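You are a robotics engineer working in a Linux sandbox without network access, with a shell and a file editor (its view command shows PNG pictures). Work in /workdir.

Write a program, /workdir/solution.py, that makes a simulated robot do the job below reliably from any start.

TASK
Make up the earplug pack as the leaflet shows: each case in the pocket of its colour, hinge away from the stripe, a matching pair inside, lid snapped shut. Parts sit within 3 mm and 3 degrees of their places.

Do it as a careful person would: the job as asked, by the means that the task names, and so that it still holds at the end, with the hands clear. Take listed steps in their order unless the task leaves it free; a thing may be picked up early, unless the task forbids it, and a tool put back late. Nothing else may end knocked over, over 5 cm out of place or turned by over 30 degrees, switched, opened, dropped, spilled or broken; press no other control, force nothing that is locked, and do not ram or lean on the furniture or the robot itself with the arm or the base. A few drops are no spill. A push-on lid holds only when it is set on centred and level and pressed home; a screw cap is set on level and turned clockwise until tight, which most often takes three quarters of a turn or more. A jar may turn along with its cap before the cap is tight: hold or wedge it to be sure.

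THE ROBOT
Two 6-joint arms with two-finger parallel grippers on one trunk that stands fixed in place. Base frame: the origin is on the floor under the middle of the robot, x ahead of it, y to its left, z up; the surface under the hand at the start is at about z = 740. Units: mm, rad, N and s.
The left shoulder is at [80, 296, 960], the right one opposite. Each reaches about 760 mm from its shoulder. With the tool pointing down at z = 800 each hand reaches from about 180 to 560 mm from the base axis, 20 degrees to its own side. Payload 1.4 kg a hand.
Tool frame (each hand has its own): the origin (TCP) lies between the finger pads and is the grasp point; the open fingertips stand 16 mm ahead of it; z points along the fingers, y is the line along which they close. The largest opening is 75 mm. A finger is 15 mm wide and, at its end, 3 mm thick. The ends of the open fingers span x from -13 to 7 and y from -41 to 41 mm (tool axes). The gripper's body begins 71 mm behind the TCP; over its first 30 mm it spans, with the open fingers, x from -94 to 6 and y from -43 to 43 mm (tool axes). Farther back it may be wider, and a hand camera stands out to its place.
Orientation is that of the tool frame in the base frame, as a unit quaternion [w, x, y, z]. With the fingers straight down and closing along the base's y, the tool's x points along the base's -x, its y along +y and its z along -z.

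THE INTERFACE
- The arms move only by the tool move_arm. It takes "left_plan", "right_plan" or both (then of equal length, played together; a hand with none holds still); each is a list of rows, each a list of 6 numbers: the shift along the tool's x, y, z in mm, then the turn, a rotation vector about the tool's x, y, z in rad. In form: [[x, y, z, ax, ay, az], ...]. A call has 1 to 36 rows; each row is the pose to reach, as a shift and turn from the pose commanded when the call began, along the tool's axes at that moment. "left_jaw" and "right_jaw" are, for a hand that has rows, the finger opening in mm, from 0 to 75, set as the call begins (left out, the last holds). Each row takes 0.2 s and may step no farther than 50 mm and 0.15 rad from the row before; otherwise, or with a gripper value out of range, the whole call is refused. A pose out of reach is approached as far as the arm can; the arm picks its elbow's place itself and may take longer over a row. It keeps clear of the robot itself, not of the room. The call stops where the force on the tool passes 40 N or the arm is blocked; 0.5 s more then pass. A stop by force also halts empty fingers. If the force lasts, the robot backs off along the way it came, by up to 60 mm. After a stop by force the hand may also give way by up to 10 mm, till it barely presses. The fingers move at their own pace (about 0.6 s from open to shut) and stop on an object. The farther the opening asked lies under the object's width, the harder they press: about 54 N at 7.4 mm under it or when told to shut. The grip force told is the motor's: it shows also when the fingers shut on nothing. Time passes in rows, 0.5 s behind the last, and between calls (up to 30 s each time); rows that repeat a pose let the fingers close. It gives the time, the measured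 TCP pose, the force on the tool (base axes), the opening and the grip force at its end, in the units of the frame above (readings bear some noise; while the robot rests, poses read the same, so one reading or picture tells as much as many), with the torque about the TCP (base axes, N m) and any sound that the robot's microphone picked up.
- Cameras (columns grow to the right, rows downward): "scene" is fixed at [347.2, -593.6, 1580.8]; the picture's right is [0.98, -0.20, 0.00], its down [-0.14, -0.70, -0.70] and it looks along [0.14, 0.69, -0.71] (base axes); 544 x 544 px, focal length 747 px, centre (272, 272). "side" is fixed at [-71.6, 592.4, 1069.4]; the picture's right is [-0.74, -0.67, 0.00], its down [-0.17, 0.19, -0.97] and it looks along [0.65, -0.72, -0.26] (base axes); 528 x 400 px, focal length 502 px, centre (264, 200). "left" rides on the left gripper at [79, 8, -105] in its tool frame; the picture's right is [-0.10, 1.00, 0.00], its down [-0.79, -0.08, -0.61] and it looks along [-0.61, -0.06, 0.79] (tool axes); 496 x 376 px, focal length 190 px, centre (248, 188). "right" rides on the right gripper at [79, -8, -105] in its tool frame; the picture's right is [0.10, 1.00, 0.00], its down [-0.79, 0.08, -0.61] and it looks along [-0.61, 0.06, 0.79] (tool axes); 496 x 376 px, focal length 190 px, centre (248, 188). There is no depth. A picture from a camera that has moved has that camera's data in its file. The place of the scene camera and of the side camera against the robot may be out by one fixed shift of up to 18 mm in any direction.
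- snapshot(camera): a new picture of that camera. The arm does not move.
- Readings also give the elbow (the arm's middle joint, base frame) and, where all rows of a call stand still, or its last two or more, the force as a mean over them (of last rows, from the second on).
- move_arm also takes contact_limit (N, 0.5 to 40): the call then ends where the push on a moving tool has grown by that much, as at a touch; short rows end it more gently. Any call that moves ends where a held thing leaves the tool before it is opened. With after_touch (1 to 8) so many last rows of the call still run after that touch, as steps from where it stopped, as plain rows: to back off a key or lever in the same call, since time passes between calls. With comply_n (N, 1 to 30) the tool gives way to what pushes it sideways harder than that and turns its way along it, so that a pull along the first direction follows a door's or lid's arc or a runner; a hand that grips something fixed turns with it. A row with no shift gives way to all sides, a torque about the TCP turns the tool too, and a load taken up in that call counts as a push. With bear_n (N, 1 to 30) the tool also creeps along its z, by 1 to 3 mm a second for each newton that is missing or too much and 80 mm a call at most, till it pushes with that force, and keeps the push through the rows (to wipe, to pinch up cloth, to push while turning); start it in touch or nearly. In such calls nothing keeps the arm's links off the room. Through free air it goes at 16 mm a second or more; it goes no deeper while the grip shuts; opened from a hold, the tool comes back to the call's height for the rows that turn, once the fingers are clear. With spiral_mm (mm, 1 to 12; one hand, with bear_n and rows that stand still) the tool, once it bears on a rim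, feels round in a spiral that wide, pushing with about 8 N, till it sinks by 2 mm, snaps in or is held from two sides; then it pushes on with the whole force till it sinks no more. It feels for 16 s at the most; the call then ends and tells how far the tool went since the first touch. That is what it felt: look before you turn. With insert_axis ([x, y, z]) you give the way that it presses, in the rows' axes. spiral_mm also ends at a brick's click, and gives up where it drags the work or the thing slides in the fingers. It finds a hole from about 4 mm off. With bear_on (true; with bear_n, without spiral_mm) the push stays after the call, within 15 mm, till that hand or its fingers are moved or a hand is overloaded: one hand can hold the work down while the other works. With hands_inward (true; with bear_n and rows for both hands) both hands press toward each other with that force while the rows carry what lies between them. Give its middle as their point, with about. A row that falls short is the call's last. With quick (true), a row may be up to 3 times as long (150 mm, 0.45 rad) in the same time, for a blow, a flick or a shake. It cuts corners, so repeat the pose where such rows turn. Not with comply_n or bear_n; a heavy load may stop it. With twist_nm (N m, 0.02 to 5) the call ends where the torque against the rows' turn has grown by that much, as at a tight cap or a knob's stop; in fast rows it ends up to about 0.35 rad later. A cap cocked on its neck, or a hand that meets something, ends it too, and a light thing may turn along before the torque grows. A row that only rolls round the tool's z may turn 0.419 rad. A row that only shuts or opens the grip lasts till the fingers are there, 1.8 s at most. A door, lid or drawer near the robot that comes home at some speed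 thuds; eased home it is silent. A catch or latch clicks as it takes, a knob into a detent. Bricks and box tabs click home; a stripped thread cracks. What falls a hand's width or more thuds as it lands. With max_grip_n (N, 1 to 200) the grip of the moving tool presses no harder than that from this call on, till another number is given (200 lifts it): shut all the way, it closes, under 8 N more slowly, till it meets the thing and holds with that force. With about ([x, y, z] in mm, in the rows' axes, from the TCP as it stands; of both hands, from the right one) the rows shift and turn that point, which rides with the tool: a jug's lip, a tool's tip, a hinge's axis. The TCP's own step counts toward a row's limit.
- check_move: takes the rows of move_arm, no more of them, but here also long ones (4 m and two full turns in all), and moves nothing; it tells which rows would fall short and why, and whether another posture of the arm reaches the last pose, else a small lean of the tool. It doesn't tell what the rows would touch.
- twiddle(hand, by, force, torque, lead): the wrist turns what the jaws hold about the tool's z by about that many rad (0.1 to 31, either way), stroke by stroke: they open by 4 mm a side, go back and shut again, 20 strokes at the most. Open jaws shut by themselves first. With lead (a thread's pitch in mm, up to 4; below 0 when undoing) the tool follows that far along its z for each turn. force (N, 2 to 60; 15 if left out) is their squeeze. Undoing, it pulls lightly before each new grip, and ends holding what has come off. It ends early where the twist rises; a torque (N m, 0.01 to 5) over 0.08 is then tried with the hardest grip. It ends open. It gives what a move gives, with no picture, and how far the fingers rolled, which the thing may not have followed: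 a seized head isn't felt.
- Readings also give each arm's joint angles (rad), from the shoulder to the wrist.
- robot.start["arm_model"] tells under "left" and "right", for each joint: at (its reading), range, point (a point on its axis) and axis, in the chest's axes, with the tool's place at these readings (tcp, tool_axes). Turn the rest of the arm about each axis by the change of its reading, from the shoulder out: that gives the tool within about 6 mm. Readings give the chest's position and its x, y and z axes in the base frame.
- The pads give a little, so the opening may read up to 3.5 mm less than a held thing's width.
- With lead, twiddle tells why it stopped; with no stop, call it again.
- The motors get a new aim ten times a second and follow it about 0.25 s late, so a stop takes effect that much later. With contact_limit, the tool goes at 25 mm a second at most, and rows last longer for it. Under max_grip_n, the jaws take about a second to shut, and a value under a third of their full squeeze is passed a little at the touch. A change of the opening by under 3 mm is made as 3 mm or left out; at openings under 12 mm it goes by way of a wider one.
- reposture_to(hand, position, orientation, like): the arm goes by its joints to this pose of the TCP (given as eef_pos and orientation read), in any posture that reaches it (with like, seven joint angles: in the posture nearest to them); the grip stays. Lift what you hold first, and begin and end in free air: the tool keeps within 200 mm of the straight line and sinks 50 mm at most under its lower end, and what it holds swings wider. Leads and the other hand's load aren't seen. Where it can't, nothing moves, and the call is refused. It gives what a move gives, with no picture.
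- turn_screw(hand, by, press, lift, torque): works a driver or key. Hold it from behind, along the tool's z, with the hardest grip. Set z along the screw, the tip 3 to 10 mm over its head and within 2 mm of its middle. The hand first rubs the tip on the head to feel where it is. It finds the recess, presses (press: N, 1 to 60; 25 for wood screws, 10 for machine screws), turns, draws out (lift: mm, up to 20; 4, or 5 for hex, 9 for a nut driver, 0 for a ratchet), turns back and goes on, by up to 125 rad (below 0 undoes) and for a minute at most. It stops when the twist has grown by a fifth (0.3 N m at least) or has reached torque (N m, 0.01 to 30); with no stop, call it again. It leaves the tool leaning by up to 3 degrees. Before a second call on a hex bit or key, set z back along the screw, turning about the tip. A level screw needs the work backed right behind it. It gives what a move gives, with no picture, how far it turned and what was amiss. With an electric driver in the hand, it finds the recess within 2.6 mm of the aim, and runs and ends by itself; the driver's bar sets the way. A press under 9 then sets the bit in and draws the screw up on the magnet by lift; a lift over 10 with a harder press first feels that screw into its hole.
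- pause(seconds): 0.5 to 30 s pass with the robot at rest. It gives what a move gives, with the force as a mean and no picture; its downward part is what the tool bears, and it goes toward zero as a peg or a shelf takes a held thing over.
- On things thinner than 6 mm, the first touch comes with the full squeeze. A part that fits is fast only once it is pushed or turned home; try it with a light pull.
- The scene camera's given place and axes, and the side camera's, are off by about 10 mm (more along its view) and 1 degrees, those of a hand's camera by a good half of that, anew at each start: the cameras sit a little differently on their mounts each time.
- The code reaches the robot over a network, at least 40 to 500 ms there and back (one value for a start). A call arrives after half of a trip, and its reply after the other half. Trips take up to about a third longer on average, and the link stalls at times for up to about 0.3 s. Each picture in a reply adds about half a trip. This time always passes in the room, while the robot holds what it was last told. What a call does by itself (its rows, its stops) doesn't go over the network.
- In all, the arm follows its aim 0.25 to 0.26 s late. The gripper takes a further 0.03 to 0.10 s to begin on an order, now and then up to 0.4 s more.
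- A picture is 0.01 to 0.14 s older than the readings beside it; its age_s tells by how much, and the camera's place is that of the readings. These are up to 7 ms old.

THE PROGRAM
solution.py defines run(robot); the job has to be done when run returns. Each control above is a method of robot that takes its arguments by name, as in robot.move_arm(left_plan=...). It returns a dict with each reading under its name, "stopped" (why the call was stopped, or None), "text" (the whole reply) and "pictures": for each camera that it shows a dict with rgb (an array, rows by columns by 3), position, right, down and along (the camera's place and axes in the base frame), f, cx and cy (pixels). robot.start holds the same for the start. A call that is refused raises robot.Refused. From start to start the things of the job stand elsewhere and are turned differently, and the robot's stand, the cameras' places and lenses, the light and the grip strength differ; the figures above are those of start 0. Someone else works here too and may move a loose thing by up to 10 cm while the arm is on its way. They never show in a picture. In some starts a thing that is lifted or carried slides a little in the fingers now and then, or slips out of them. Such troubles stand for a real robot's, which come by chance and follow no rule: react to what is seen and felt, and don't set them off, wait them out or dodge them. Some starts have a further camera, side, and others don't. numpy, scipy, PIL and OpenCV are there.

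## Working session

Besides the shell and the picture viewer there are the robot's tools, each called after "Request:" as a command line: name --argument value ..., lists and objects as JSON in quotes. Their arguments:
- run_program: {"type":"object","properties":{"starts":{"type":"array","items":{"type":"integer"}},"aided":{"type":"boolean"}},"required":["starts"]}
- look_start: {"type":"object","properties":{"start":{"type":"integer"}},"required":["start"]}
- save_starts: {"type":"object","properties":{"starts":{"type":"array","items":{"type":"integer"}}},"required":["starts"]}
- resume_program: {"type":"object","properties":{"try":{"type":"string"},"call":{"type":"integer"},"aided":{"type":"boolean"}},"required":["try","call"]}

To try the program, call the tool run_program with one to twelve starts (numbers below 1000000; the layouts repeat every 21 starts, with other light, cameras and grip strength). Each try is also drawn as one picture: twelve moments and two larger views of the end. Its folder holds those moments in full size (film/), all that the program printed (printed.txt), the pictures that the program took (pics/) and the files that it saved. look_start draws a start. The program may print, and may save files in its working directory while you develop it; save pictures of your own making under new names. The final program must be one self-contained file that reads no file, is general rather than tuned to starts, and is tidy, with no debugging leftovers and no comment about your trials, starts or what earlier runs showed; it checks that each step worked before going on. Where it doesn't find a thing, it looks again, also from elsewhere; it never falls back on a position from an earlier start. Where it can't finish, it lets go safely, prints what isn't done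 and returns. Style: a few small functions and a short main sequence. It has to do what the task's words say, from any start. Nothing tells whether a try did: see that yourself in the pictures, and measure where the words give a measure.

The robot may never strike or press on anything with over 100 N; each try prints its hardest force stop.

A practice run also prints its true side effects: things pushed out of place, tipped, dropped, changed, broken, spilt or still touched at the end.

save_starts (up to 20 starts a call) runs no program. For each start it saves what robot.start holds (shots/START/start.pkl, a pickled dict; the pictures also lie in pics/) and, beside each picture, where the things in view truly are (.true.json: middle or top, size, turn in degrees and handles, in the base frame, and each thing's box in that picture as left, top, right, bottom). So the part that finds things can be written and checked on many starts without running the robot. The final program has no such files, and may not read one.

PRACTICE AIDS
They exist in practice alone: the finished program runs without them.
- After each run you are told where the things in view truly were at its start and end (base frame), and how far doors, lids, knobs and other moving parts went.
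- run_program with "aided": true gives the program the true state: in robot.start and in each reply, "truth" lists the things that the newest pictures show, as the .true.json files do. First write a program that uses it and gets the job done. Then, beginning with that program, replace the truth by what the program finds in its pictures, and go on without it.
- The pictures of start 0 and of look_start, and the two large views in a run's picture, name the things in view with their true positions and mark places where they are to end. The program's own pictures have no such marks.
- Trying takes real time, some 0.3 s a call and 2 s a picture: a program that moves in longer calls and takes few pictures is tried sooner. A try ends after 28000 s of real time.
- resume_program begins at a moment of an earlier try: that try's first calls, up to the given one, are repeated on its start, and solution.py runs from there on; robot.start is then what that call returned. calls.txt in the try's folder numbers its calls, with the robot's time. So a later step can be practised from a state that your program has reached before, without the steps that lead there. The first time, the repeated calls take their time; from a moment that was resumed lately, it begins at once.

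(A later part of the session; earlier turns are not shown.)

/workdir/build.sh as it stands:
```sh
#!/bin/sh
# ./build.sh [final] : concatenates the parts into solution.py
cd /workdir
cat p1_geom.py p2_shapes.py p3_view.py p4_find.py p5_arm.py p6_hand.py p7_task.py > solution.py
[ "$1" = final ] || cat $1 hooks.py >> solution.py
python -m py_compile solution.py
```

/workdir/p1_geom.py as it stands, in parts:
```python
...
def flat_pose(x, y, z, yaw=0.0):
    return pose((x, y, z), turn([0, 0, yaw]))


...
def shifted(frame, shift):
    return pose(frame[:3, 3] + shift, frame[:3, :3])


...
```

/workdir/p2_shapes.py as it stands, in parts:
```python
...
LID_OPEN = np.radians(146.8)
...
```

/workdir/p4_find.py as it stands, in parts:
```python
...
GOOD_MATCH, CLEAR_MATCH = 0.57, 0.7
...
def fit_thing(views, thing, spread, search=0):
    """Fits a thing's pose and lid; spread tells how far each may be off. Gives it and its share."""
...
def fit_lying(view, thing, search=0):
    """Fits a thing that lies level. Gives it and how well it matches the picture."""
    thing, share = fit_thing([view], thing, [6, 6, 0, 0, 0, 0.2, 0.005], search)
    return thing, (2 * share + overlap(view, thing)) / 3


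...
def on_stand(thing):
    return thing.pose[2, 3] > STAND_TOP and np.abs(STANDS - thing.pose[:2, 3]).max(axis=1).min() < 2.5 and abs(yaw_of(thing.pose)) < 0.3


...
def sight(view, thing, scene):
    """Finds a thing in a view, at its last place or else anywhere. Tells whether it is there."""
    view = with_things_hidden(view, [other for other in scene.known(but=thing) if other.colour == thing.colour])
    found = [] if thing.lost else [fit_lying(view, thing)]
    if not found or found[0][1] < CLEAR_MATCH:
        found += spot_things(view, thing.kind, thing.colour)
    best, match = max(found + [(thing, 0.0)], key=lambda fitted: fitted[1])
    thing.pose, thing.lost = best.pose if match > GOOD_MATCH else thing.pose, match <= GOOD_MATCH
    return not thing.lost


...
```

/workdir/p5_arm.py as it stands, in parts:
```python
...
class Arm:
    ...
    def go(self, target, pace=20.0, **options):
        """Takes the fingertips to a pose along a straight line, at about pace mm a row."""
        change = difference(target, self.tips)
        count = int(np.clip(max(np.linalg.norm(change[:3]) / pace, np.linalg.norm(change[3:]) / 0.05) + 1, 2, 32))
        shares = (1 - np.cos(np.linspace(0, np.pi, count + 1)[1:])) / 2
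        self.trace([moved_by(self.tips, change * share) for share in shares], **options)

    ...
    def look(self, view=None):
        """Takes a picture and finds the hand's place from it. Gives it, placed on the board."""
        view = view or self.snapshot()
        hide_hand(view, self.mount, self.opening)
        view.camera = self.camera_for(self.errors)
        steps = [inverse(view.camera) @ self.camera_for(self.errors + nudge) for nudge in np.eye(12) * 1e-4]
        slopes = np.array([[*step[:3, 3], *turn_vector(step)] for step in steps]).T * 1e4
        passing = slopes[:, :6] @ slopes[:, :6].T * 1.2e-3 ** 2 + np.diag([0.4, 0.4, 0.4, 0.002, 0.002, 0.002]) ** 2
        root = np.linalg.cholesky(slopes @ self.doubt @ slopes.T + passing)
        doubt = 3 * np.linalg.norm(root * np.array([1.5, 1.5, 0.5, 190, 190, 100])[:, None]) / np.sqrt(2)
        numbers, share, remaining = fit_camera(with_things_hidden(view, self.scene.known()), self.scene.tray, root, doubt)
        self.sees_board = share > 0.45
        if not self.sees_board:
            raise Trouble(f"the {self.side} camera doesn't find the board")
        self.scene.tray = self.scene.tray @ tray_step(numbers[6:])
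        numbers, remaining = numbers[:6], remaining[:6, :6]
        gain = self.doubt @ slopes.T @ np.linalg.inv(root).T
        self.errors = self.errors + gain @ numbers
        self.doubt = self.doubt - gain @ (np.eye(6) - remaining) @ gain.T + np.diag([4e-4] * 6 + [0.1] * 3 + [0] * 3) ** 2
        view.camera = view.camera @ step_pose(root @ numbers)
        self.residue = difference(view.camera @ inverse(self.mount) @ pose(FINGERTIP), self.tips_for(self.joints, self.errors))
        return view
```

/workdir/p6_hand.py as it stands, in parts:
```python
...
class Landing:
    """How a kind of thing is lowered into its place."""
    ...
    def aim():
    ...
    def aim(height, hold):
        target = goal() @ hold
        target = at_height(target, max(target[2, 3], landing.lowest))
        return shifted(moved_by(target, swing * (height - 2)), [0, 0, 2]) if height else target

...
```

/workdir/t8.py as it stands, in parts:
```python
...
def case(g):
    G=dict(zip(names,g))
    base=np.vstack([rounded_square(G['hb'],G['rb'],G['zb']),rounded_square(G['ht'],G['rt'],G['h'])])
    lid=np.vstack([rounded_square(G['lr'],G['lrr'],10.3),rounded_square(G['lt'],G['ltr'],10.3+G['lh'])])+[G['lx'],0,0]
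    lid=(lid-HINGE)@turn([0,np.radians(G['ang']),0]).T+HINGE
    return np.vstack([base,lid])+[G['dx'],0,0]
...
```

```bash
cd /workdir && cat p6_hand.py p7_task.py hooks.py
```

```text
# ---------------------------------------------------------------- picking, placing and shutting

TRAVEL, OVER_LIDS = 45.0, 64.0  # the fingertips' height on the way, and where they cross an open lid
HOVER = 10.0  # how far above its place a thing is lined up
LID_REACH = 37.7  # from a hinge to the fingers that touch the free edge of its lid


@dataclass
class Grip:
    """A way to hold a thing."""
    width: float  # the opening that the fingers read on it
    ready: float  # the opening on the way down to it
    release: float  # the opening that lets it go
    squeeze: float
    leeway: tuple  # how far from their place the fingertips may be
    pose: np.ndarray = None  # of the fingertips, on the thing


@dataclass
class Landing:
    """How a kind of thing is lowered into its place."""
    fit: tuple  # how far from over its place it may be when it is lowered
    lowest: float  # the least height of the fingertips there
    sink: float  # how far it is steered beyond its place
    leeway: tuple  # how far from its place it may be let go


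GRIPS = {"case": Grip(34.3, 47, 44, 15, (2.5, 1.2, 0.9)), "wall": Grip(1.0, 15, 12, 10, (2.0, 1.5, 0.9)),
         "plug": Grip(10.7, 21, 14, 10, (1.8, 1.2, 0.8))}
LANDINGS = {"case": Landing((1.0, 0.7, 3), 0, 2, (2.2, 2.0, 2.1)), "plug": Landing((1.4, 0.8, 3), 16.0, 0, (2.2, 1.3, 1.3))}


def grips(thing, by_wall=False):
    """The ways to hold a thing, the best first: across it, and on demand by one wall of a case."""
    spots = [(thing.kind, (0, 0, 6.5) if thing.kind == "case" else (-5.5, 0, -0.8), 0)]
    if by_wall and thing.kind == "case":
        spots += [("wall", (-16.7, 0, 6.5), np.pi / 2), ("wall", (0, 16.7, 6.5), 0), ("wall", (0, -16.7, 6.5), 0)]
    for (name, middle, heading), flip, lean in product(spots, (0, np.pi), np.radians([28, 33, 38, 43, 15, 5])):
        yield replace(GRIPS[name], pose=flat_pose(*middle, heading + flip) @ pose((-3, 0, 0), hand_axes(lean)))


def clearance(scene, thing, points):
    """How far points keep from all but one thing, on their way straight down."""
    bodies = [FIXTURE[part] for part in (TRAY_PART, *STAND_PARTS)]
    bodies += [apply(other.pose, other.corners())[part] for other in scene.known(but=thing) for part in other.parts()]
    gaps = [-cv2.pointPolygonTest(cv2.convexHull(body[:, :2].astype(np.float32)), (x, y), True)
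            for body in bodies for x, y, z in points if z < body[:, 2].max()]
    return min(gaps + list(LEAFLET_FOOT + LEAFLET_SLOPE * points[:, 2] - points[:, 0]))


def free_grips(scene, thing, places, room, by_wall=False):
    """The grips for which the open hand has room when the thing lies at these places."""
    for grip in grips(thing, by_wall):
        hand = np.vstack(both_fingers(FINGER, grip.ready) + (PALM, HAND_CAMERA)) - FINGERTIP
        if all(clearance(scene, thing, apply(place @ grip.pose, hand)) > room for place in places):
            yield grip


def weights_for(leeway, heading=0.0, swing=np.zeros(6)):
    """Weighs a change of pose by its leeway, as it will stand after a swing has undone its height."""
    shear = np.eye(6) - np.outer(swing * [1, 1, 0, 1, 1, 1], np.eye(6)[2])
    return np.kron(np.eye(2), turn([0, 0, -heading])) @ shear / np.array([*leeway, *np.radians([2.5, 3, 1.5])])[:, None]


def rise(arm, height=TRAVEL):
    if arm.tips[2, 3] < height - 8:
        arm.go(at_height(arm.tips, height), pace=10)


def travel(arm, target, height=TRAVEL, **options):
    """Rises, then goes over to a pose above the target."""
    rise(arm)
    arm.go(at_height(target, height), **options)


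def settle(arm, aim, weights):
    """Corrects the hand until it is where aim(), which looks anew each time, wants it."""
    for tries in range(10):
        change = difference(aim(), arm.tips)
        if np.abs(weights @ change).max() < 1 + 0.1 * tries:
            return
        arm.nudge(change, weights)
    raise Trouble(f"the {arm.side} hand doesn't get to its place")


def holds(arm, grip):
    return abs(arm.opening - grip.width) < 2.5


def pick(arm, thing, grip):
    """Grips a thing. Gives the grip as it has turned out."""
    def aim():
        view = arm.look()
        if thing.kind == "case":
            seen, match = fit_lying(view, thing)
            if match < 0.45:
                raise Trouble(f"the {thing} isn't where it was")
            thing.pose = seen.pose
        return thing.pose @ grip.pose

    travel(arm, thing.pose @ grip.pose, opening=grip.ready)
    before = thing.pose
    if not sight(arm.look(), thing, arm.scene):
        raise Trouble(f"the {thing} isn't where it was")
    change = difference(thing.pose, before)
    if np.linalg.norm(change[:3]) > 6 or abs(change[5]) > 0.3:
        raise Trouble(f"the {thing} has moved")
    arm.go(shifted(thing.pose @ grip.pose, [0, 0, 1]), pace=8)
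    settle(arm, aim, weights_for(grip.leeway, yaw_of(arm.tips)))
    square = flat_pose(*grip.pose[:3, 3], yaw_of(grip.pose))
    offset = inverse(thing.pose @ square) @ arm.tips
    arm.set_fingers(0, rows=6, max_grip_n=grip.squeeze)
    if not holds(arm, grip):
        arm.set_fingers(grip.ready)
        raise Trouble(f"the fingers missed the {thing}")
    return replace(grip, pose=square @ pose(offset[:3, 3] * [1, 0, 1], hand_axes(np.arctan2(offset[0, 2], -offset[2, 2]))))


def look_at_held(arm, thing, grip):
    """Looks how a thing lies in the fingers, in case that it has slid. Gives their pose on it."""
    thing.pose = arm.tips @ inverse(grip.pose)
    view = arm.look()
    if not holds(arm, grip):
        raise Trouble(f"the {thing} has slipped out")
    thing.pose = arm.tips @ inverse(grip.pose)
    if thing.kind == "case" or thing.pose[0, 3] < -30:
        thing.pose = fit_thing([view], thing, [0.15, 0.3, 1.0, 0.003, 0.02, 0.02, 0.005])[0].pose
    return inverse(thing.pose) @ arm.tips


def let_go(arm, thing, grip, place):
    arm.set_fingers(grip.release)
    thing.pose = place
    arm.lower(-8)
    rise(arm)


def set_down(arm, thing, grip, place):
    """Sets a held thing down on the bare board."""
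    target = place @ grip.pose
    travel(arm, target)
    with suppress(Trouble):
        look_at_held(arm, thing, grip)
    arm.go(shifted(target, [0, 0, 5]), pace=8)
    arm.lower(arm.tips[2, 3] - target[2, 3])
    let_go(arm, thing, grip, place)


def put(arm, thing, grip, goal):
    """Fits a held thing into its place, goal()."""
    landing = LANDINGS[thing.kind]

    def aim(height, hold):
        target = goal() @ hold
        target = at_height(target, max(target[2, 3], landing.lowest))
        return shifted(moved_by(target, swing * (height - 2)), [0, 0, 2]) if height else target

    def land(gap):
        for _ in range(3):
            arm.lower(gap + landing.sink)
            *aside, gap = -difference(aim(0, look_at_held(arm, thing, grip)), arm.tips)[:3]
            if gap < leeway[2]:
                break
        return np.all(np.abs([*aside, gap]) < leeway)

    swing = arm.swing(arm.joints_for(goal() @ grip.pose, arm.joints)[0])
    if thing.kind == "plug":
        travel(arm, shifted(aim(0, grip.pose), [-45 - aim(0, grip.pose)[0, 3], 0, 0]))
        grip = replace(grip, pose=look_at_held(arm, thing, grip))
    travel(arm, aim(HOVER, grip.pose))
    for tries in range(6):
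        leeway = np.array(landing.leeway) * (1 + 0.1 * tries)
        arm.go(aim(HOVER, look_at_held(arm, thing, grip)), pace=8)
        settle(arm, lambda: aim(HOVER, look_at_held(arm, thing, grip)), weights_for(landing.fit, swing=swing))
        if land(arm.tips[2, 3] - aim(0, inverse(thing.pose) @ arm.tips)[2, 3]):
            return let_go(arm, thing, grip, goal())
    raise Trouble(f"the {thing} doesn't go down into its place")


def lid_path(case, lean):
    """Poses for the fingers, whose near edges push a lid's free edge up and towards its hinge.

    Pushed so, the case stays down in its pocket. Once the lid lies along the fingers, their tips
    carry it on round until it is flat."""
    outward = np.exp(1j * lean)
    run_up = LID_REACH * np.exp(1j * (np.pi - LID_OPEN)) + outward * np.array([7 - 19j, 6 - 16j, 4.5 - 13j, 2.5 - 9.5j, -5.5j, -3 - 1.5j])
    sweep = (LID_REACH - 3.5) * np.exp(1j * np.linspace(np.radians(39), lean + np.radians(81), 14)) - 2
    tips = np.append(run_up, sweep) - 10j * outward
    carry_on = abs(tips[-1] + 2) * np.exp(1j * np.linspace(np.angle(tips[-1] + 2), np.radians(162), 8)[1:]) - 2
    return [case.pose @ pose(HINGE + (tip.real, 0, tip.imag), hand_axes(lean)) for tip in np.append(tips, carry_on)]


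def shut_lid(arm, path):
    """Swings a lid over and, without letting it spring back, presses it home till it clicks."""
    def aim():
        arm.look()
        return path[0]

    rise(arm, OVER_LIDS + 3)
    travel(arm, path[0], OVER_LIDS, opening=14)
    arm.go(shifted(aim(), [1, 0, 10]), pace=8)
    arm.go(aim(), pace=4)
    settle(arm, aim, weights_for((2, 2, 2)))
    clicks = arm.clicks
    arm.trace(path[1:], touching=True)
    for force in (7, 11, 16, 22):
        if arm.clicks == clicks and arm.tips[2, 3] > 19:
            arm.press(force)
    arm.lower(-8)
    arm.go(shifted(arm.tips, [-8, 0, 28]), pace=8)


# ---------------------------------------------------------------- the job

PLUG_SLOT = 7.2  # from the middle of a case to each of its plugs
NOSE_DOWN = np.radians(12)  # a plug goes in tip first, so that it hardly falls when it is let go
SETTLING = flat_pose(-2.0, 0, -2.6, np.radians(1.5))  # how a plug moves from the fingers to its rest
LOOKOUTS = [(x, y) for x in (-35, -130) for y in (210, 70, -70, -210)]
RESTING_PLACES = [(-55, 0), (-35, 0), (-35, 84), (-35, -84), (-35, 165), (-35, -165)]


def park(arm):
    if not arm.parked:
        rise(arm)
        arm.go(inverse(arm.board) @ pose((340, 330 * arm.sign, 930), hand_axes(np.radians(10))), pace=25)
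        arm.parked = True


def overview(arm, y=130, **options):
    arm.go(inverse(arm.board) @ pose((470, y * arm.sign, 890), hand_axes(np.radians(12))), **options)


def take_turn(arms, arm):
    """Clears the other arm away, and makes sure that this one knows where the board is."""
    for other in arms:
        if other is not arm:
            park(other)
    for y in (130, 210, 50):
        if not arm.sees_board:
            rise(arm)
            overview(arm, y, opening=45)
            with suppress(Trouble):
                arm.find_mount()
                arm.find_board()
    if not arm.sees_board:
        raise Trouble("the board isn't to be seen")
    return arm


def nearest_first(arms, place):
    return sorted(arms, key=lambda arm: -arm.sign * apply(arm.board, place)[1])


def view_from(arms, place):
    """Looks with the fingertips at a place: by the arm that is out if it can, as steeply as it can."""
    for arm, lean in product(sorted(nearest_first(arms, place), key=lambda arm: arm.parked), (12, 20, 28, 35)):
        target = pose(place, hand_axes(np.radians(lean)))
        if arm.reaches(target, 0.62):
            travel(take_turn(arms, arm), target, place[2], opening=14)
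            return arm.look()
    raise Trouble("no arm can look from there")


def survey(arms, arm):
    """Has an arm look over its half of the board."""
    travel(take_turn(arms, arm), pose((-35, 140 * arm.sign, 0), hand_axes(np.radians(16))), 110)
    view = arm.look()
    arm.scene.pocket_ys.update(stripes_in(view))
    for thing in arm.scene.things:
        if thing.lost:
            sight(view, thing, arm.scene)


def search(arms, thing):
    """Looks for a lost thing from one place after another, beginning near where it last was."""
    for x, y in sorted(LOOKOUTS, key=lambda place: np.hypot(*(thing.pose[:2, 3] - place))):
        if sight(view_from(arms, (x, y, 100)), thing, arms[0].scene):
            return
    raise Trouble(f"the {thing} isn't to be seen")


def find_pocket(arms, colour):
    for y in POCKET_YS:
        if colour not in arms[0].scene.pocket_ys:
            arms[0].scene.pocket_ys.update(stripes_in(view_from(arms, (-10, y, 70))))
    if colour not in arms[0].scene.pocket_ys:
        raise Trouble(f"the {colour} stripe isn't to be seen")


def resting_place(scene, thing, yaw=0.0):
    """A free place on the board where a thing can be set down and gripped anew."""
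    places = [flat_pose(x, y, rest_height(thing.kind, x, y), yaw) for x, y in RESTING_PLACES]
    outline = thing.corners() * ([1, 1, 1] if thing.kind == "case" else [1.5, 3, 1]) - [0, 0, 6]
    return max(places, key=lambda place: min(clearance(scene, thing, apply(place, outline)), 7))


def carriers(arms, choices, start, end, elbow):
    """The arms and grips that reach from one pose of a thing to another, the best first."""
    for grip, arm in product(choices, nearest_first(arms, (start[:3, 3] + end[:3, 3]) / 2)):
        if all(arm.reaches(at_height(place @ grip.pose, z), elbow) for place in (end, start) for z in (5, TRAVEL)):
            yield arm, grip


def plan(arms, thing, goal):
    """An arm and a grip for a thing, and a stop on the way if they can't bring it right to its goal."""
    scene = arms[0].scene
    stops = [resting_place(scene, thing, yaw) for yaw in np.radians([0, 90, -90])]
    for room, elbow in ((3, 0.85), (3, 0.62), (0, 0.45), (-99, 0.45)):
        for arm, grip in carriers(arms, free_grips(scene, thing, [thing.pose], room), thing.pose, goal, elbow):
            return arm, grip, None
        for stop in stops:
            if any(carriers(arms, free_grips(scene, thing, [stop], room), stop, goal, elbow)):
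                choices = free_grips(scene, thing, [thing.pose, stop], room, by_wall=True)
                for arm, grip in carriers(arms, choices, thing.pose, stop, elbow):
                    return arm, grip, stop
    raise Trouble(f"no arm reaches the {thing}")


def plan_lid(arms, case):
    """An arm and a path for shutting a lid, with the hand as steep as the arm's reach allows."""
    for elbow, lean, arm in product((0.8, 0.6, 0.4), (30, 34, 38, 42, 46), nearest_first(arms, case.pose[:3, 3])):
        path = lid_path(case, np.radians(lean))
        if arm.reaches(at_height(path[0], OVER_LIDS), elbow):
            return take_turn(arms, arm), path
    raise Trouble(f"no arm reaches the lid of the {case}")


def carry(arm, thing, grip, goal, stop):
    """Picks a thing and puts it at its goal or at a stop. If that fails, it is set down on the board."""
    grip = pick(arm, thing, grip)
    try:
        if stop is None:
            put(arm, thing, grip, goal)
        else:
            set_down(arm, thing, grip, stop)
    except Trouble:
        thing.pose, thing.lost = arm.tips @ inverse(grip.pose), True
        if holds(arm, grip):
            set_down(arm, thing, grip, resting_place(arm.scene, thing))
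        raise


def bring(arms, thing, goal):
    """Brings a thing to goal(), by way of stops on the board where one grip can't do it."""
    for _ in range(4):
        if thing.lost:
            search(arms, thing)
        arm, grip, stop = plan(arms, thing, goal())
        carry(take_turn(arms, arm), thing, grip, goal, stop)
        if stop is None:
            return
    raise Trouble(f"the {thing} can't be turned to fit")


def inspect(arms, case):
    """Looks from two sides whether a case sits in its pocket, and whether its lid is shut."""
    scene = arms[0].scene
    views = [view_from(arms, (10, scene.pocket_ys[case.colour] + aside, 55)) for aside in (45, -45)]
    pocket = scene.pocket(case.colour)
    fits = [fit_thing(views, replace(case, pose=pocket, lid=lid), [2, 2, 2, 0.05, 0.05, 0.05, 0.02]) for lid in (0, LID_OPEN)]
    seen, share = max(fits, key=lambda fitted: fitted[1])
    shut = seen.lid < 1
    limits = [3.5, 2.5, 3.5, 0.08, 0.11, 0.042 if shut else 0.07]
    case.placed = share > 0.6 and np.all(np.abs(difference(seen.pose, pocket)) < limits)
    case.pose, case.lid, case.lost = pocket, 0.0 if shut and case.placed else case.lid, not case.placed


def count_plugs(arms, colour):
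    """Looks into a case, and notes the plugs that lie in it."""
    scene = arms[0].scene
    view, case = view_from(arms, (50, scene.pocket_ys[colour], 55)), scene.cases[colour]
    if fit_lying(view, replace(case, pose=scene.pocket(colour)))[1] < 0.45:
        case.placed, case.lost = False, True
        raise Trouble(f"the {case} has left its pocket")
    ys = plugs_in(view, scene.pocket(colour))
    for number, plug in enumerate(scene.plugs[colour]):
        plug.lost, plug.placed = (plug.lost or plug.placed) and number >= len(ys), number < len(ys)
        if plug.placed:
            plug.pose = scene.pocket(colour) @ pose((0, ys[number], CASE_FLOOR + PLUG_RADIUS))


def free_slot(scene, colour):
    """The pose in which the next plug goes into a case: on the side that the first one leaves free."""
    pocket, first = scene.pocket(colour), scene.plugs[colour][0]
    taken = (inverse(pocket) @ first.pose)[1, 3] if first.placed else -PLUG_SLOT
    y = -np.copysign(np.clip(2 * PLUG_SLOT - abs(taken), PLUG_SLOT, 9), taken)
    return pocket @ pose((0, y, CASE_FLOOR + PLUG_RADIUS)) @ inverse(SETTLING) @ pose(axes=turn([0, NOSE_DOWN, 0]))


def seat_case(arms, colour):
    scene = arms[0].scene
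    case = scene.cases[colour]
    if not case.placed:
        find_pocket(arms, colour)
        bring(arms, case, lambda: scene.pocket(colour))
        inspect(arms, case)
        if case.placed and case.lid and scene.plugs[colour][0].placed:
            count_plugs(arms, colour)
    if not case.placed:
        raise Trouble(f"the {case} doesn't sit in its pocket")


def fill_case(arms, colour):
    scene = arms[0].scene
    seat_case(arms, colour)
    for plug in scene.plugs[colour]:
        if plug.lost:
            count_plugs(arms, colour)
        if not plug.placed:
            bring(arms, plug, lambda: free_slot(scene, colour))
            plug.lost = True
            count_plugs(arms, colour)
        if not plug.placed:
            raise Trouble(f"a {plug} isn't in its case")


def shut_case(arms, colour):
    case = arms[0].scene.cases[colour]
    fill_case(arms, colour)
    if case.lid:
        case.pose = arms[0].scene.pocket(colour)
        try:
            shut_lid(*plan_lid(arms, case))
        finally:
            inspect(arms, case)
    if case.lid or not case.placed:
        raise Trouble(f"the {case} isn't shut in its pocket")


def confirm_case(arms, colour):
    inspect(arms, arms[0].scene.cases[colour])
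    shut_case(arms, colour)


def attempt(step, arms, subject, tries=6):
    """Repeats a step until it has worked. Gives what was last amiss if it never does."""
    for _ in range(tries):
        try:
            return step(arms, subject)
        except (Trouble, arms[0].robot.Refused) as trouble:
            amiss = str(trouble)
    return amiss


def run(robot):
    scene = Scene()
    arms = [Arm(robot, "left", scene), Arm(robot, "right", scene)]
    for arm in arms:
        attempt(survey, arms, arm)
    amiss = {}
    for step, colour in product((seat_case, fill_case, shut_case, confirm_case), COLOURS):
        amiss[colour] = attempt(step, arms, colour, 2 if amiss.get(colour) else 6)
    for arm in arms:
        attempt(lambda _, subject: park(subject), arms, arm)
    for colour in COLOURS:
        print(f"The {colour} case is not done: {amiss[colour]}." if amiss[colour] else f"The {colour} case is done.")


# ---------------------------------------------------------------- development hooks
import pickle, time, traceback, os
np.set_printoptions(precision=1, suppress=True, linewidth=220)
_LOG, _F, _T = [], open("log.txt", "w"), {"n": 0, "truth": None, "calls": 0}
def note(*a): print(*a, file=_F, flush=True)
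def _ps(T):
    return f"({T[0,3]:.1f},{T[1,3]:.1f},{T[2,3]:.1f}|r{np.degrees(np.arcsin(T[2,1])):.1f} p{np.degrees(np.arctan2(-T[2,0],abs(T[2,2]))):.1f} y{np.degrees(yaw_of(T)):.1f})"
def _d(e): return f"{e[:3]}{np.degrees(e[3:])}"
_play = Arm.play
def play(self, commands, opening=None, **o):
    q0, t0 = self.joints, self.tips
    try: _play(self, commands, opening, **o)
    finally:
        r = self.reading
        _LOG.append(dict(side=self.side, q0=q0, q=self.joints, cmd=np.array(commands), tips=self.tips, n=_T["calls"], f=r[self.side + "_force"], m=r[self.side + "_wrist_torque"], w=self.opening, text=r["text"][-300:]))
        extra = {k: v for k, v in r.items() if not k.startswith(("left", "right", "chest")) and k not in ("text", "pictures", "clock", "truth", "arm_model") and v}
        note(f" {_T['calls']:3d} {self.side[0]} {len(commands)}r {_ps(self.tips)} dq{((commands[-1]-q0)*1e3).round().astype(int)} miss{((commands[-1]-self.joints)*1e3).round().astype(int)} w{self.opening:.1f} F{np.array(r[self.side+'_force']).round().astype(int)}", extra or "")
Arm.play = play
class _Robot:
    def __init__(s, r): s.r, s.start, s.Refused = r, r.start, r.Refused
    def __getattr__(s, name):
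        def call(**k):
            out = getattr(s.r, name)(**k); _T["calls"] += 1
            if name == "snapshot": _T["truth"] = out.get("truth")
            if name == "pause": note(f" {_T['calls']:3d} pause", out.get("heard") or "")
            return out
        return call
_snap = Arm.snapshot
def snapshot(self):
    v = _snap(self); v.n = _T["calls"]; _T["creep"] = np.linalg.norm(apply(v.camera, self.tool_from_camera) - self.reading[self.side + "_eef_pos"]); return v
Arm.snapshot = snapshot
_fc = fit_camera
def fit_camera(view, tray, root, doubt):
    out = _fc(view, tray, root, doubt); _T["cam"] = f"sh {out[1]:.2f} chi {np.linalg.norm(out[0][:6]):.1f} tray{tray[:2,3]}"; return out
_look = Arm.look
def look(self, *a, **k):
    before = self.tips
    try: v = _look(self, *a, **k)
    except Trouble: note("     look failed", _T.get("cam")); raise
    note(f" {_T['calls']:3d} look {_ps(self.tips)} jump{(self.tips-before)[:3,3]} {_T['cam']} c{_T['creep']:.1f}")
    _LOG.append(dict(look=_T["calls"], side=self.side, camera=v.camera, mount=self.mount, w=self.opening, q=self.joints, tips=self.tips, truth=_T["truth"], clutter=[(t.kind, t.colour, t.pose, t.lid) for t in self.scene.known()], tray=self.scene.tray))
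    return v
Arm.look = look
_ft = fit_thing
def _true(t):
    T = [u for u in (_T["truth"] or {}) if isinstance(u, dict) and u["name"].endswith(t.kind)] if not isinstance(_T["truth"], dict) else []
    B = [u for u in (_T["truth"] or []) if u["name"] == "earplug board"]
    if B: _T["board"] = np.array(B[0]["centre"])
    if not T or "board" not in _T: return ""
    u = min(T, key=lambda u: np.linalg.norm(u["centre"] - _T["board"] - t.pose[:3, 3]))
    return f"TRUE {u['centre'] - _T['board'] - [0, 0, 5.2 * (t.kind == 'case')]} t{u['tilt']} y{u['yaw'] + 90:.0f}"
def fit_thing(views, thing, spread, search=0):
    t, share = _ft(views, thing, spread, search); view = views[-1]
    if not _T.get("quiet"):
        note(f"       {t} {_ps(t.pose)} d{(t.pose-thing.pose)[:3,3]} lid {np.degrees(t.lid):.0f} sh {share:.2f} ov {overlap(view, t):.2f}", _true(t))
        _LOG.append(dict(fit=getattr(view, "n", 0), camera=view.camera, thing=(t.kind, t.colour, t.pose, t.lid), was=thing.pose))
    return t, share
_st = spot_things
def spot_things(*a):
    _T["quiet"] = True; out = _st(*a); _T["quiet"] = False
    for t, m in out: note(f"       spot {t} {_ps(t.pose)} {m:.2f}")
    return out
def _trace(name):
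    f = globals().get(name)
    def g(*a, **k):
        note(name.upper(), *[getattr(x, "side", None) or (_ps(x) if isinstance(x, np.ndarray) and x.shape == (4, 4) else str(x)) for x in a if isinstance(x, (Arm, Thing, str, np.ndarray))])
        try: return f(*a, **k)
        except Trouble as e:
            if not hasattr(e, "told"): note("TROUBLE in", name, e); e.told = 1
            raise
    g.nm = name
    if f: globals()[name] = g
for _n in "pick put set_down search plan_lid inspect survey seat_case fill_case shut_case confirm_case".split(): _trace(_n)
def tr(arm, case, tag):
    T = _T["truth"]
    if not T or "board" not in _T: return
    b = _T["board"]
    lid = [u for u in T if u["name"] == case.colour + " case lid"]
    cs = [u for u in T if u["name"] == "tinted case"]
    c = min(cs, key=lambda u: np.linalg.norm(u["centre"] - b - case.pose[:3, 3]))
    t = ([u for u in T if u["name"] == "pack tray"] + [dict(centre=b, yaw=-90)])[0]
    ps = [u for u in T if u["name"] == "silicone plug" and np.abs(np.subtract(u["centre"], c["centre"])).max() < 25]
    f = (inverse(case.pose) @ arm.tips)[:3, 3]
    note("  TR", tag, case.colour, "f", f, "lid", lid[0]["now"] if lid else None, "case", c["centre"] - b, c["yaw"] + 90, c["tilt"], "tray", (t["centre"] - b)[:2], t["yaw"] + 90, *[f"P{np.subtract(u['centre'], c['centre'])}{u['yaw'] + 90:.0f},{u['tilt']}" for u in ps])
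    return lid[0]["now"] if lid else None, c["tilt"], c["centre"][2] - b[2]
def checkpoint(arms):
    state = [{k: v for k, v in vars(a).items() if k not in ("robot", "scene", "chain")} for a in arms]
    sc = arms[0].scene
    pickle.dump((state, [vars(a.chain) for a in arms], [vars(t) for t in sc.things], sc.pocket_ys, sc.tray), open(f"state{_T['calls']}.pkl", "wb"))
    note("CHECKPOINT", _T["calls"])
def restore(robot, path):
    state, chains, things, ys, tray = pickle.load(open(path, "rb"))
    scene = Scene(); scene.pocket_ys, scene.tray = ys, tray; arms = []
    for t, v in zip(scene.things, things): vars(t).update(v)
    for s, c in zip(state, chains):
        a = Arm.__new__(Arm); vars(a).update(s); a.robot, a.scene, a.chain = robot, scene, Chain.__new__(Chain); vars(a.chain).update(c); arms.append(a)
    return arms
_fm = fit_mount
def fit_mount(*a):
    out = _fm(*a); note("  mount share", round(out[1], 2), _d(difference(out[0], a[0]))); return out
_pi = plugs_in
def plugs_in(*a):
    out = _pi(*a); note("  PLUGS", np.array(out)); return out
_at = attempt
def attempt(step, arms, subject, *a):
    out = _at(step, arms, subject, *a)
    if isinstance(subject, str):
        tr(arms[0], arms[0].scene.cases[subject], getattr(step, "nm", "")); checkpoint(arms)
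    return out
_run = run
def run(robot):
    try: _run(_Robot(robot))
    except Exception: note(traceback.format_exc()); print(traceback.format_exc()[-300:])
    finally: pickle.dump(_LOG, open("log.pkl", "wb"))
```

```bash
cd /workdir && mkdir -p old/v5 && cp p?_*.py hooks.py old/v5/ && python - <<'E'
import re
def sub(f,a,b):
    s=open(f).read(); assert s.count(a)==1,(f,a,s.count(a)); open(f,'w').write(s.replace(a,b))
sub('p6_hand.py','Landing((1.4, 0.8, 3), 16.0, 0, (2.2, 1.3, 1.3))','Landing((1.4, 0.8, 3), 16.3, 0.4, (2.0, 1.2, 0.9))')
sub('p6_hand.py','for tries in range(6):\n        leeway = np.array(landing.leeway) * (1 + 0.1 * tries)','for tries in range(8):\n        leeway = np.array(landing.leeway) * (1 + 0.08 * tries)')
sub('p7_task.py','PLUG_SLOT = 7.2','PLUG_SLOT = 7.6')
sub('p7_task.py','flat_pose(-2.0, 0, -2.6,','flat_pose(-2.6, 0, -2.6,')
sub('p5_arm.py','share > 0.45','share > 0.3')
sub('p6_hand.py','''    arm.go(shifted(aim(), [1, 0, 10]), pace=8)
''','''    with suppress(Trouble):
        arm.look()
    arm.go(shifted(path[0], [1, 0, 10]), pace=8)
''')
sub('p4_find.py','''    found = [] if thing.lost else [fit_lying(view, thing)]
    if not found or found[0][1] < CLEAR_MATCH:
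''','''    found = [] if thing.lost else [fit_lying(view, thing)]
    found = [(seen, match + 0.12 * on_stand(seen)) for seen, match in found]
    if not found or found[0][1] < CLEAR_MATCH:
''')
sub('p7_task.py','''    fits = [fit_thing(views, replace(case, pose=pocket, lid=lid), [2, 2, 2, 0.05, 0.05, 0.05, 0.02]) for lid in (0, LID_OPEN)]
    seen, share = max(fits, key=lambda fitted: fitted[1])
    shut = seen.lid < 1
    limits = [3.5, 2.5, 3.5, 0.08, 0.11, 0.042 if shut else 0.07]
    case.placed = share > 0.6 and''','''    fits = [fit_thing(views, replace(case, pose=pocket, lid=lid), [2, 2, 2, 0.05, 0.05, 0.05, 0.02]) for lid in (0, LID_OPEN)]
    shut = fits[0][1] > fits[1][1] + 0.18
    seen, share = fits[0 if shut else 1]
    limits = [3.5, 2.5, 3.5, 0.08, 0.13 if shut else 0.11, 0.042 if shut else 0.07]
    case.placed = share > 0.5 and''')
E
./build.sh && echo ok
cat t54.py; cat t45.py
```

```text
ok
"""margins of inspect and count_plugs"""
import glob,re,numpy as np,sys
np.set_printoptions(precision=2,suppress=True,linewidth=200)
W={0:[],1:[]};C=[]
for f in sorted(sum((glob.glob(f'runs/{r}*/log.txt') for r in sys.argv[1:]),[])):
    T=open(f).read().split('\n')
    P=lambda l:re.search(r'^ +(\w+) case \(.*\|r(.*?) p(.*?) y(.*?)\) d\[(.*?)\] lid (\S+) sh (\S+) ov (\S+)',l)
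    for a,b in zip(T,T[1:]):
        m,n=P(a),P(b)
        if m and n and abs(float(m.group(6)))<9 and float(n.group(6))>100:
            k=float(m.group(7))>float(n.group(7));w,l=(m,n) if k else (n,m)
            W[k*1].append([float(w.group(7)),float(w.group(7))-float(l.group(7)),*np.abs(np.array(w.group(5).split(),float)),*[abs(float(w.group(i))) for i in(2,3,4)]])
        if m and 'PLUGS' in b: C.append((2*float(m.group(7))+float(m.group(8)))/3)
for k in W:
    A=np.array(W[k]);print('shut' if k else 'open',len(A),'share',np.percentile(A[:,0],[0,2,50]),'lead',np.percentile(A[:,1],[0,2,50]),'max xyz rpy',A[:,2:].max(0),np.percentile(A[:,2:],97,axis=0))
print('count',np.percentile(C,[0,2,50]))
"""end state of every run: cases, lids, plugs (from the last truths in log.pkl)"""
from show import *
def end(run):
    L=load(run);B=[np.array(u['centre']) for d in L for u in d.get('truth') or [] if u['name']=='earplug board'][0]
    out={}
    for d in L:
        T=d.get('truth') or []
        for c in [u for u in T if u['name']=='tinted case']:
            cb=np.array(c['centre'])-B
            if abs(cb[0]-35)>4 or abs(cb[1])>90: continue
            ps=sorted(((*np.subtract(u['centre'],c['centre'])[1::-1],u['yaw']-c['yaw'],u['tilt']) for u in T if u['name']=='silicone plug' and np.abs(np.subtract(u['centre'],c['centre'])[:2]).max()<15),reverse=True)
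            if len(ps)==2: out[3-int(round((cb[1]+82.5)/55))]=ps
    return out
R=[end(f.split('/')[-2]) for f in sorted(glob.glob(f'runs/{sys.argv[1]}*/log.pkl'))]
for k in range(4):
  for j in range(2):
    A=np.array([r[k][j] for r in R if k in r]);g=np.abs(A[:,2])<15
    print(k,j,len(A),'y',np.median(A[:,0]),A[g,0].std().round(1),'x',np.median(A[:,1]),A[g,1].std().round(1),'yaw',A[:,2].astype(int))
```

```bash
cd /workdir && sed -i 's/0.13 if shut else 0.11/0.12/' p7_task.py && ./build.sh && grep -n "limits = " solution.py && python -c "import solution" && rm -f log.txt
```

```text
612:        self.home, self.limits = np.array(model["at"])[JOINTS], np.array(model["range"])[JOINTS]
1203:    limits = [3.5, 2.5, 3.5, 0.08, 0.12, 0.042 if shut else 0.07]
```

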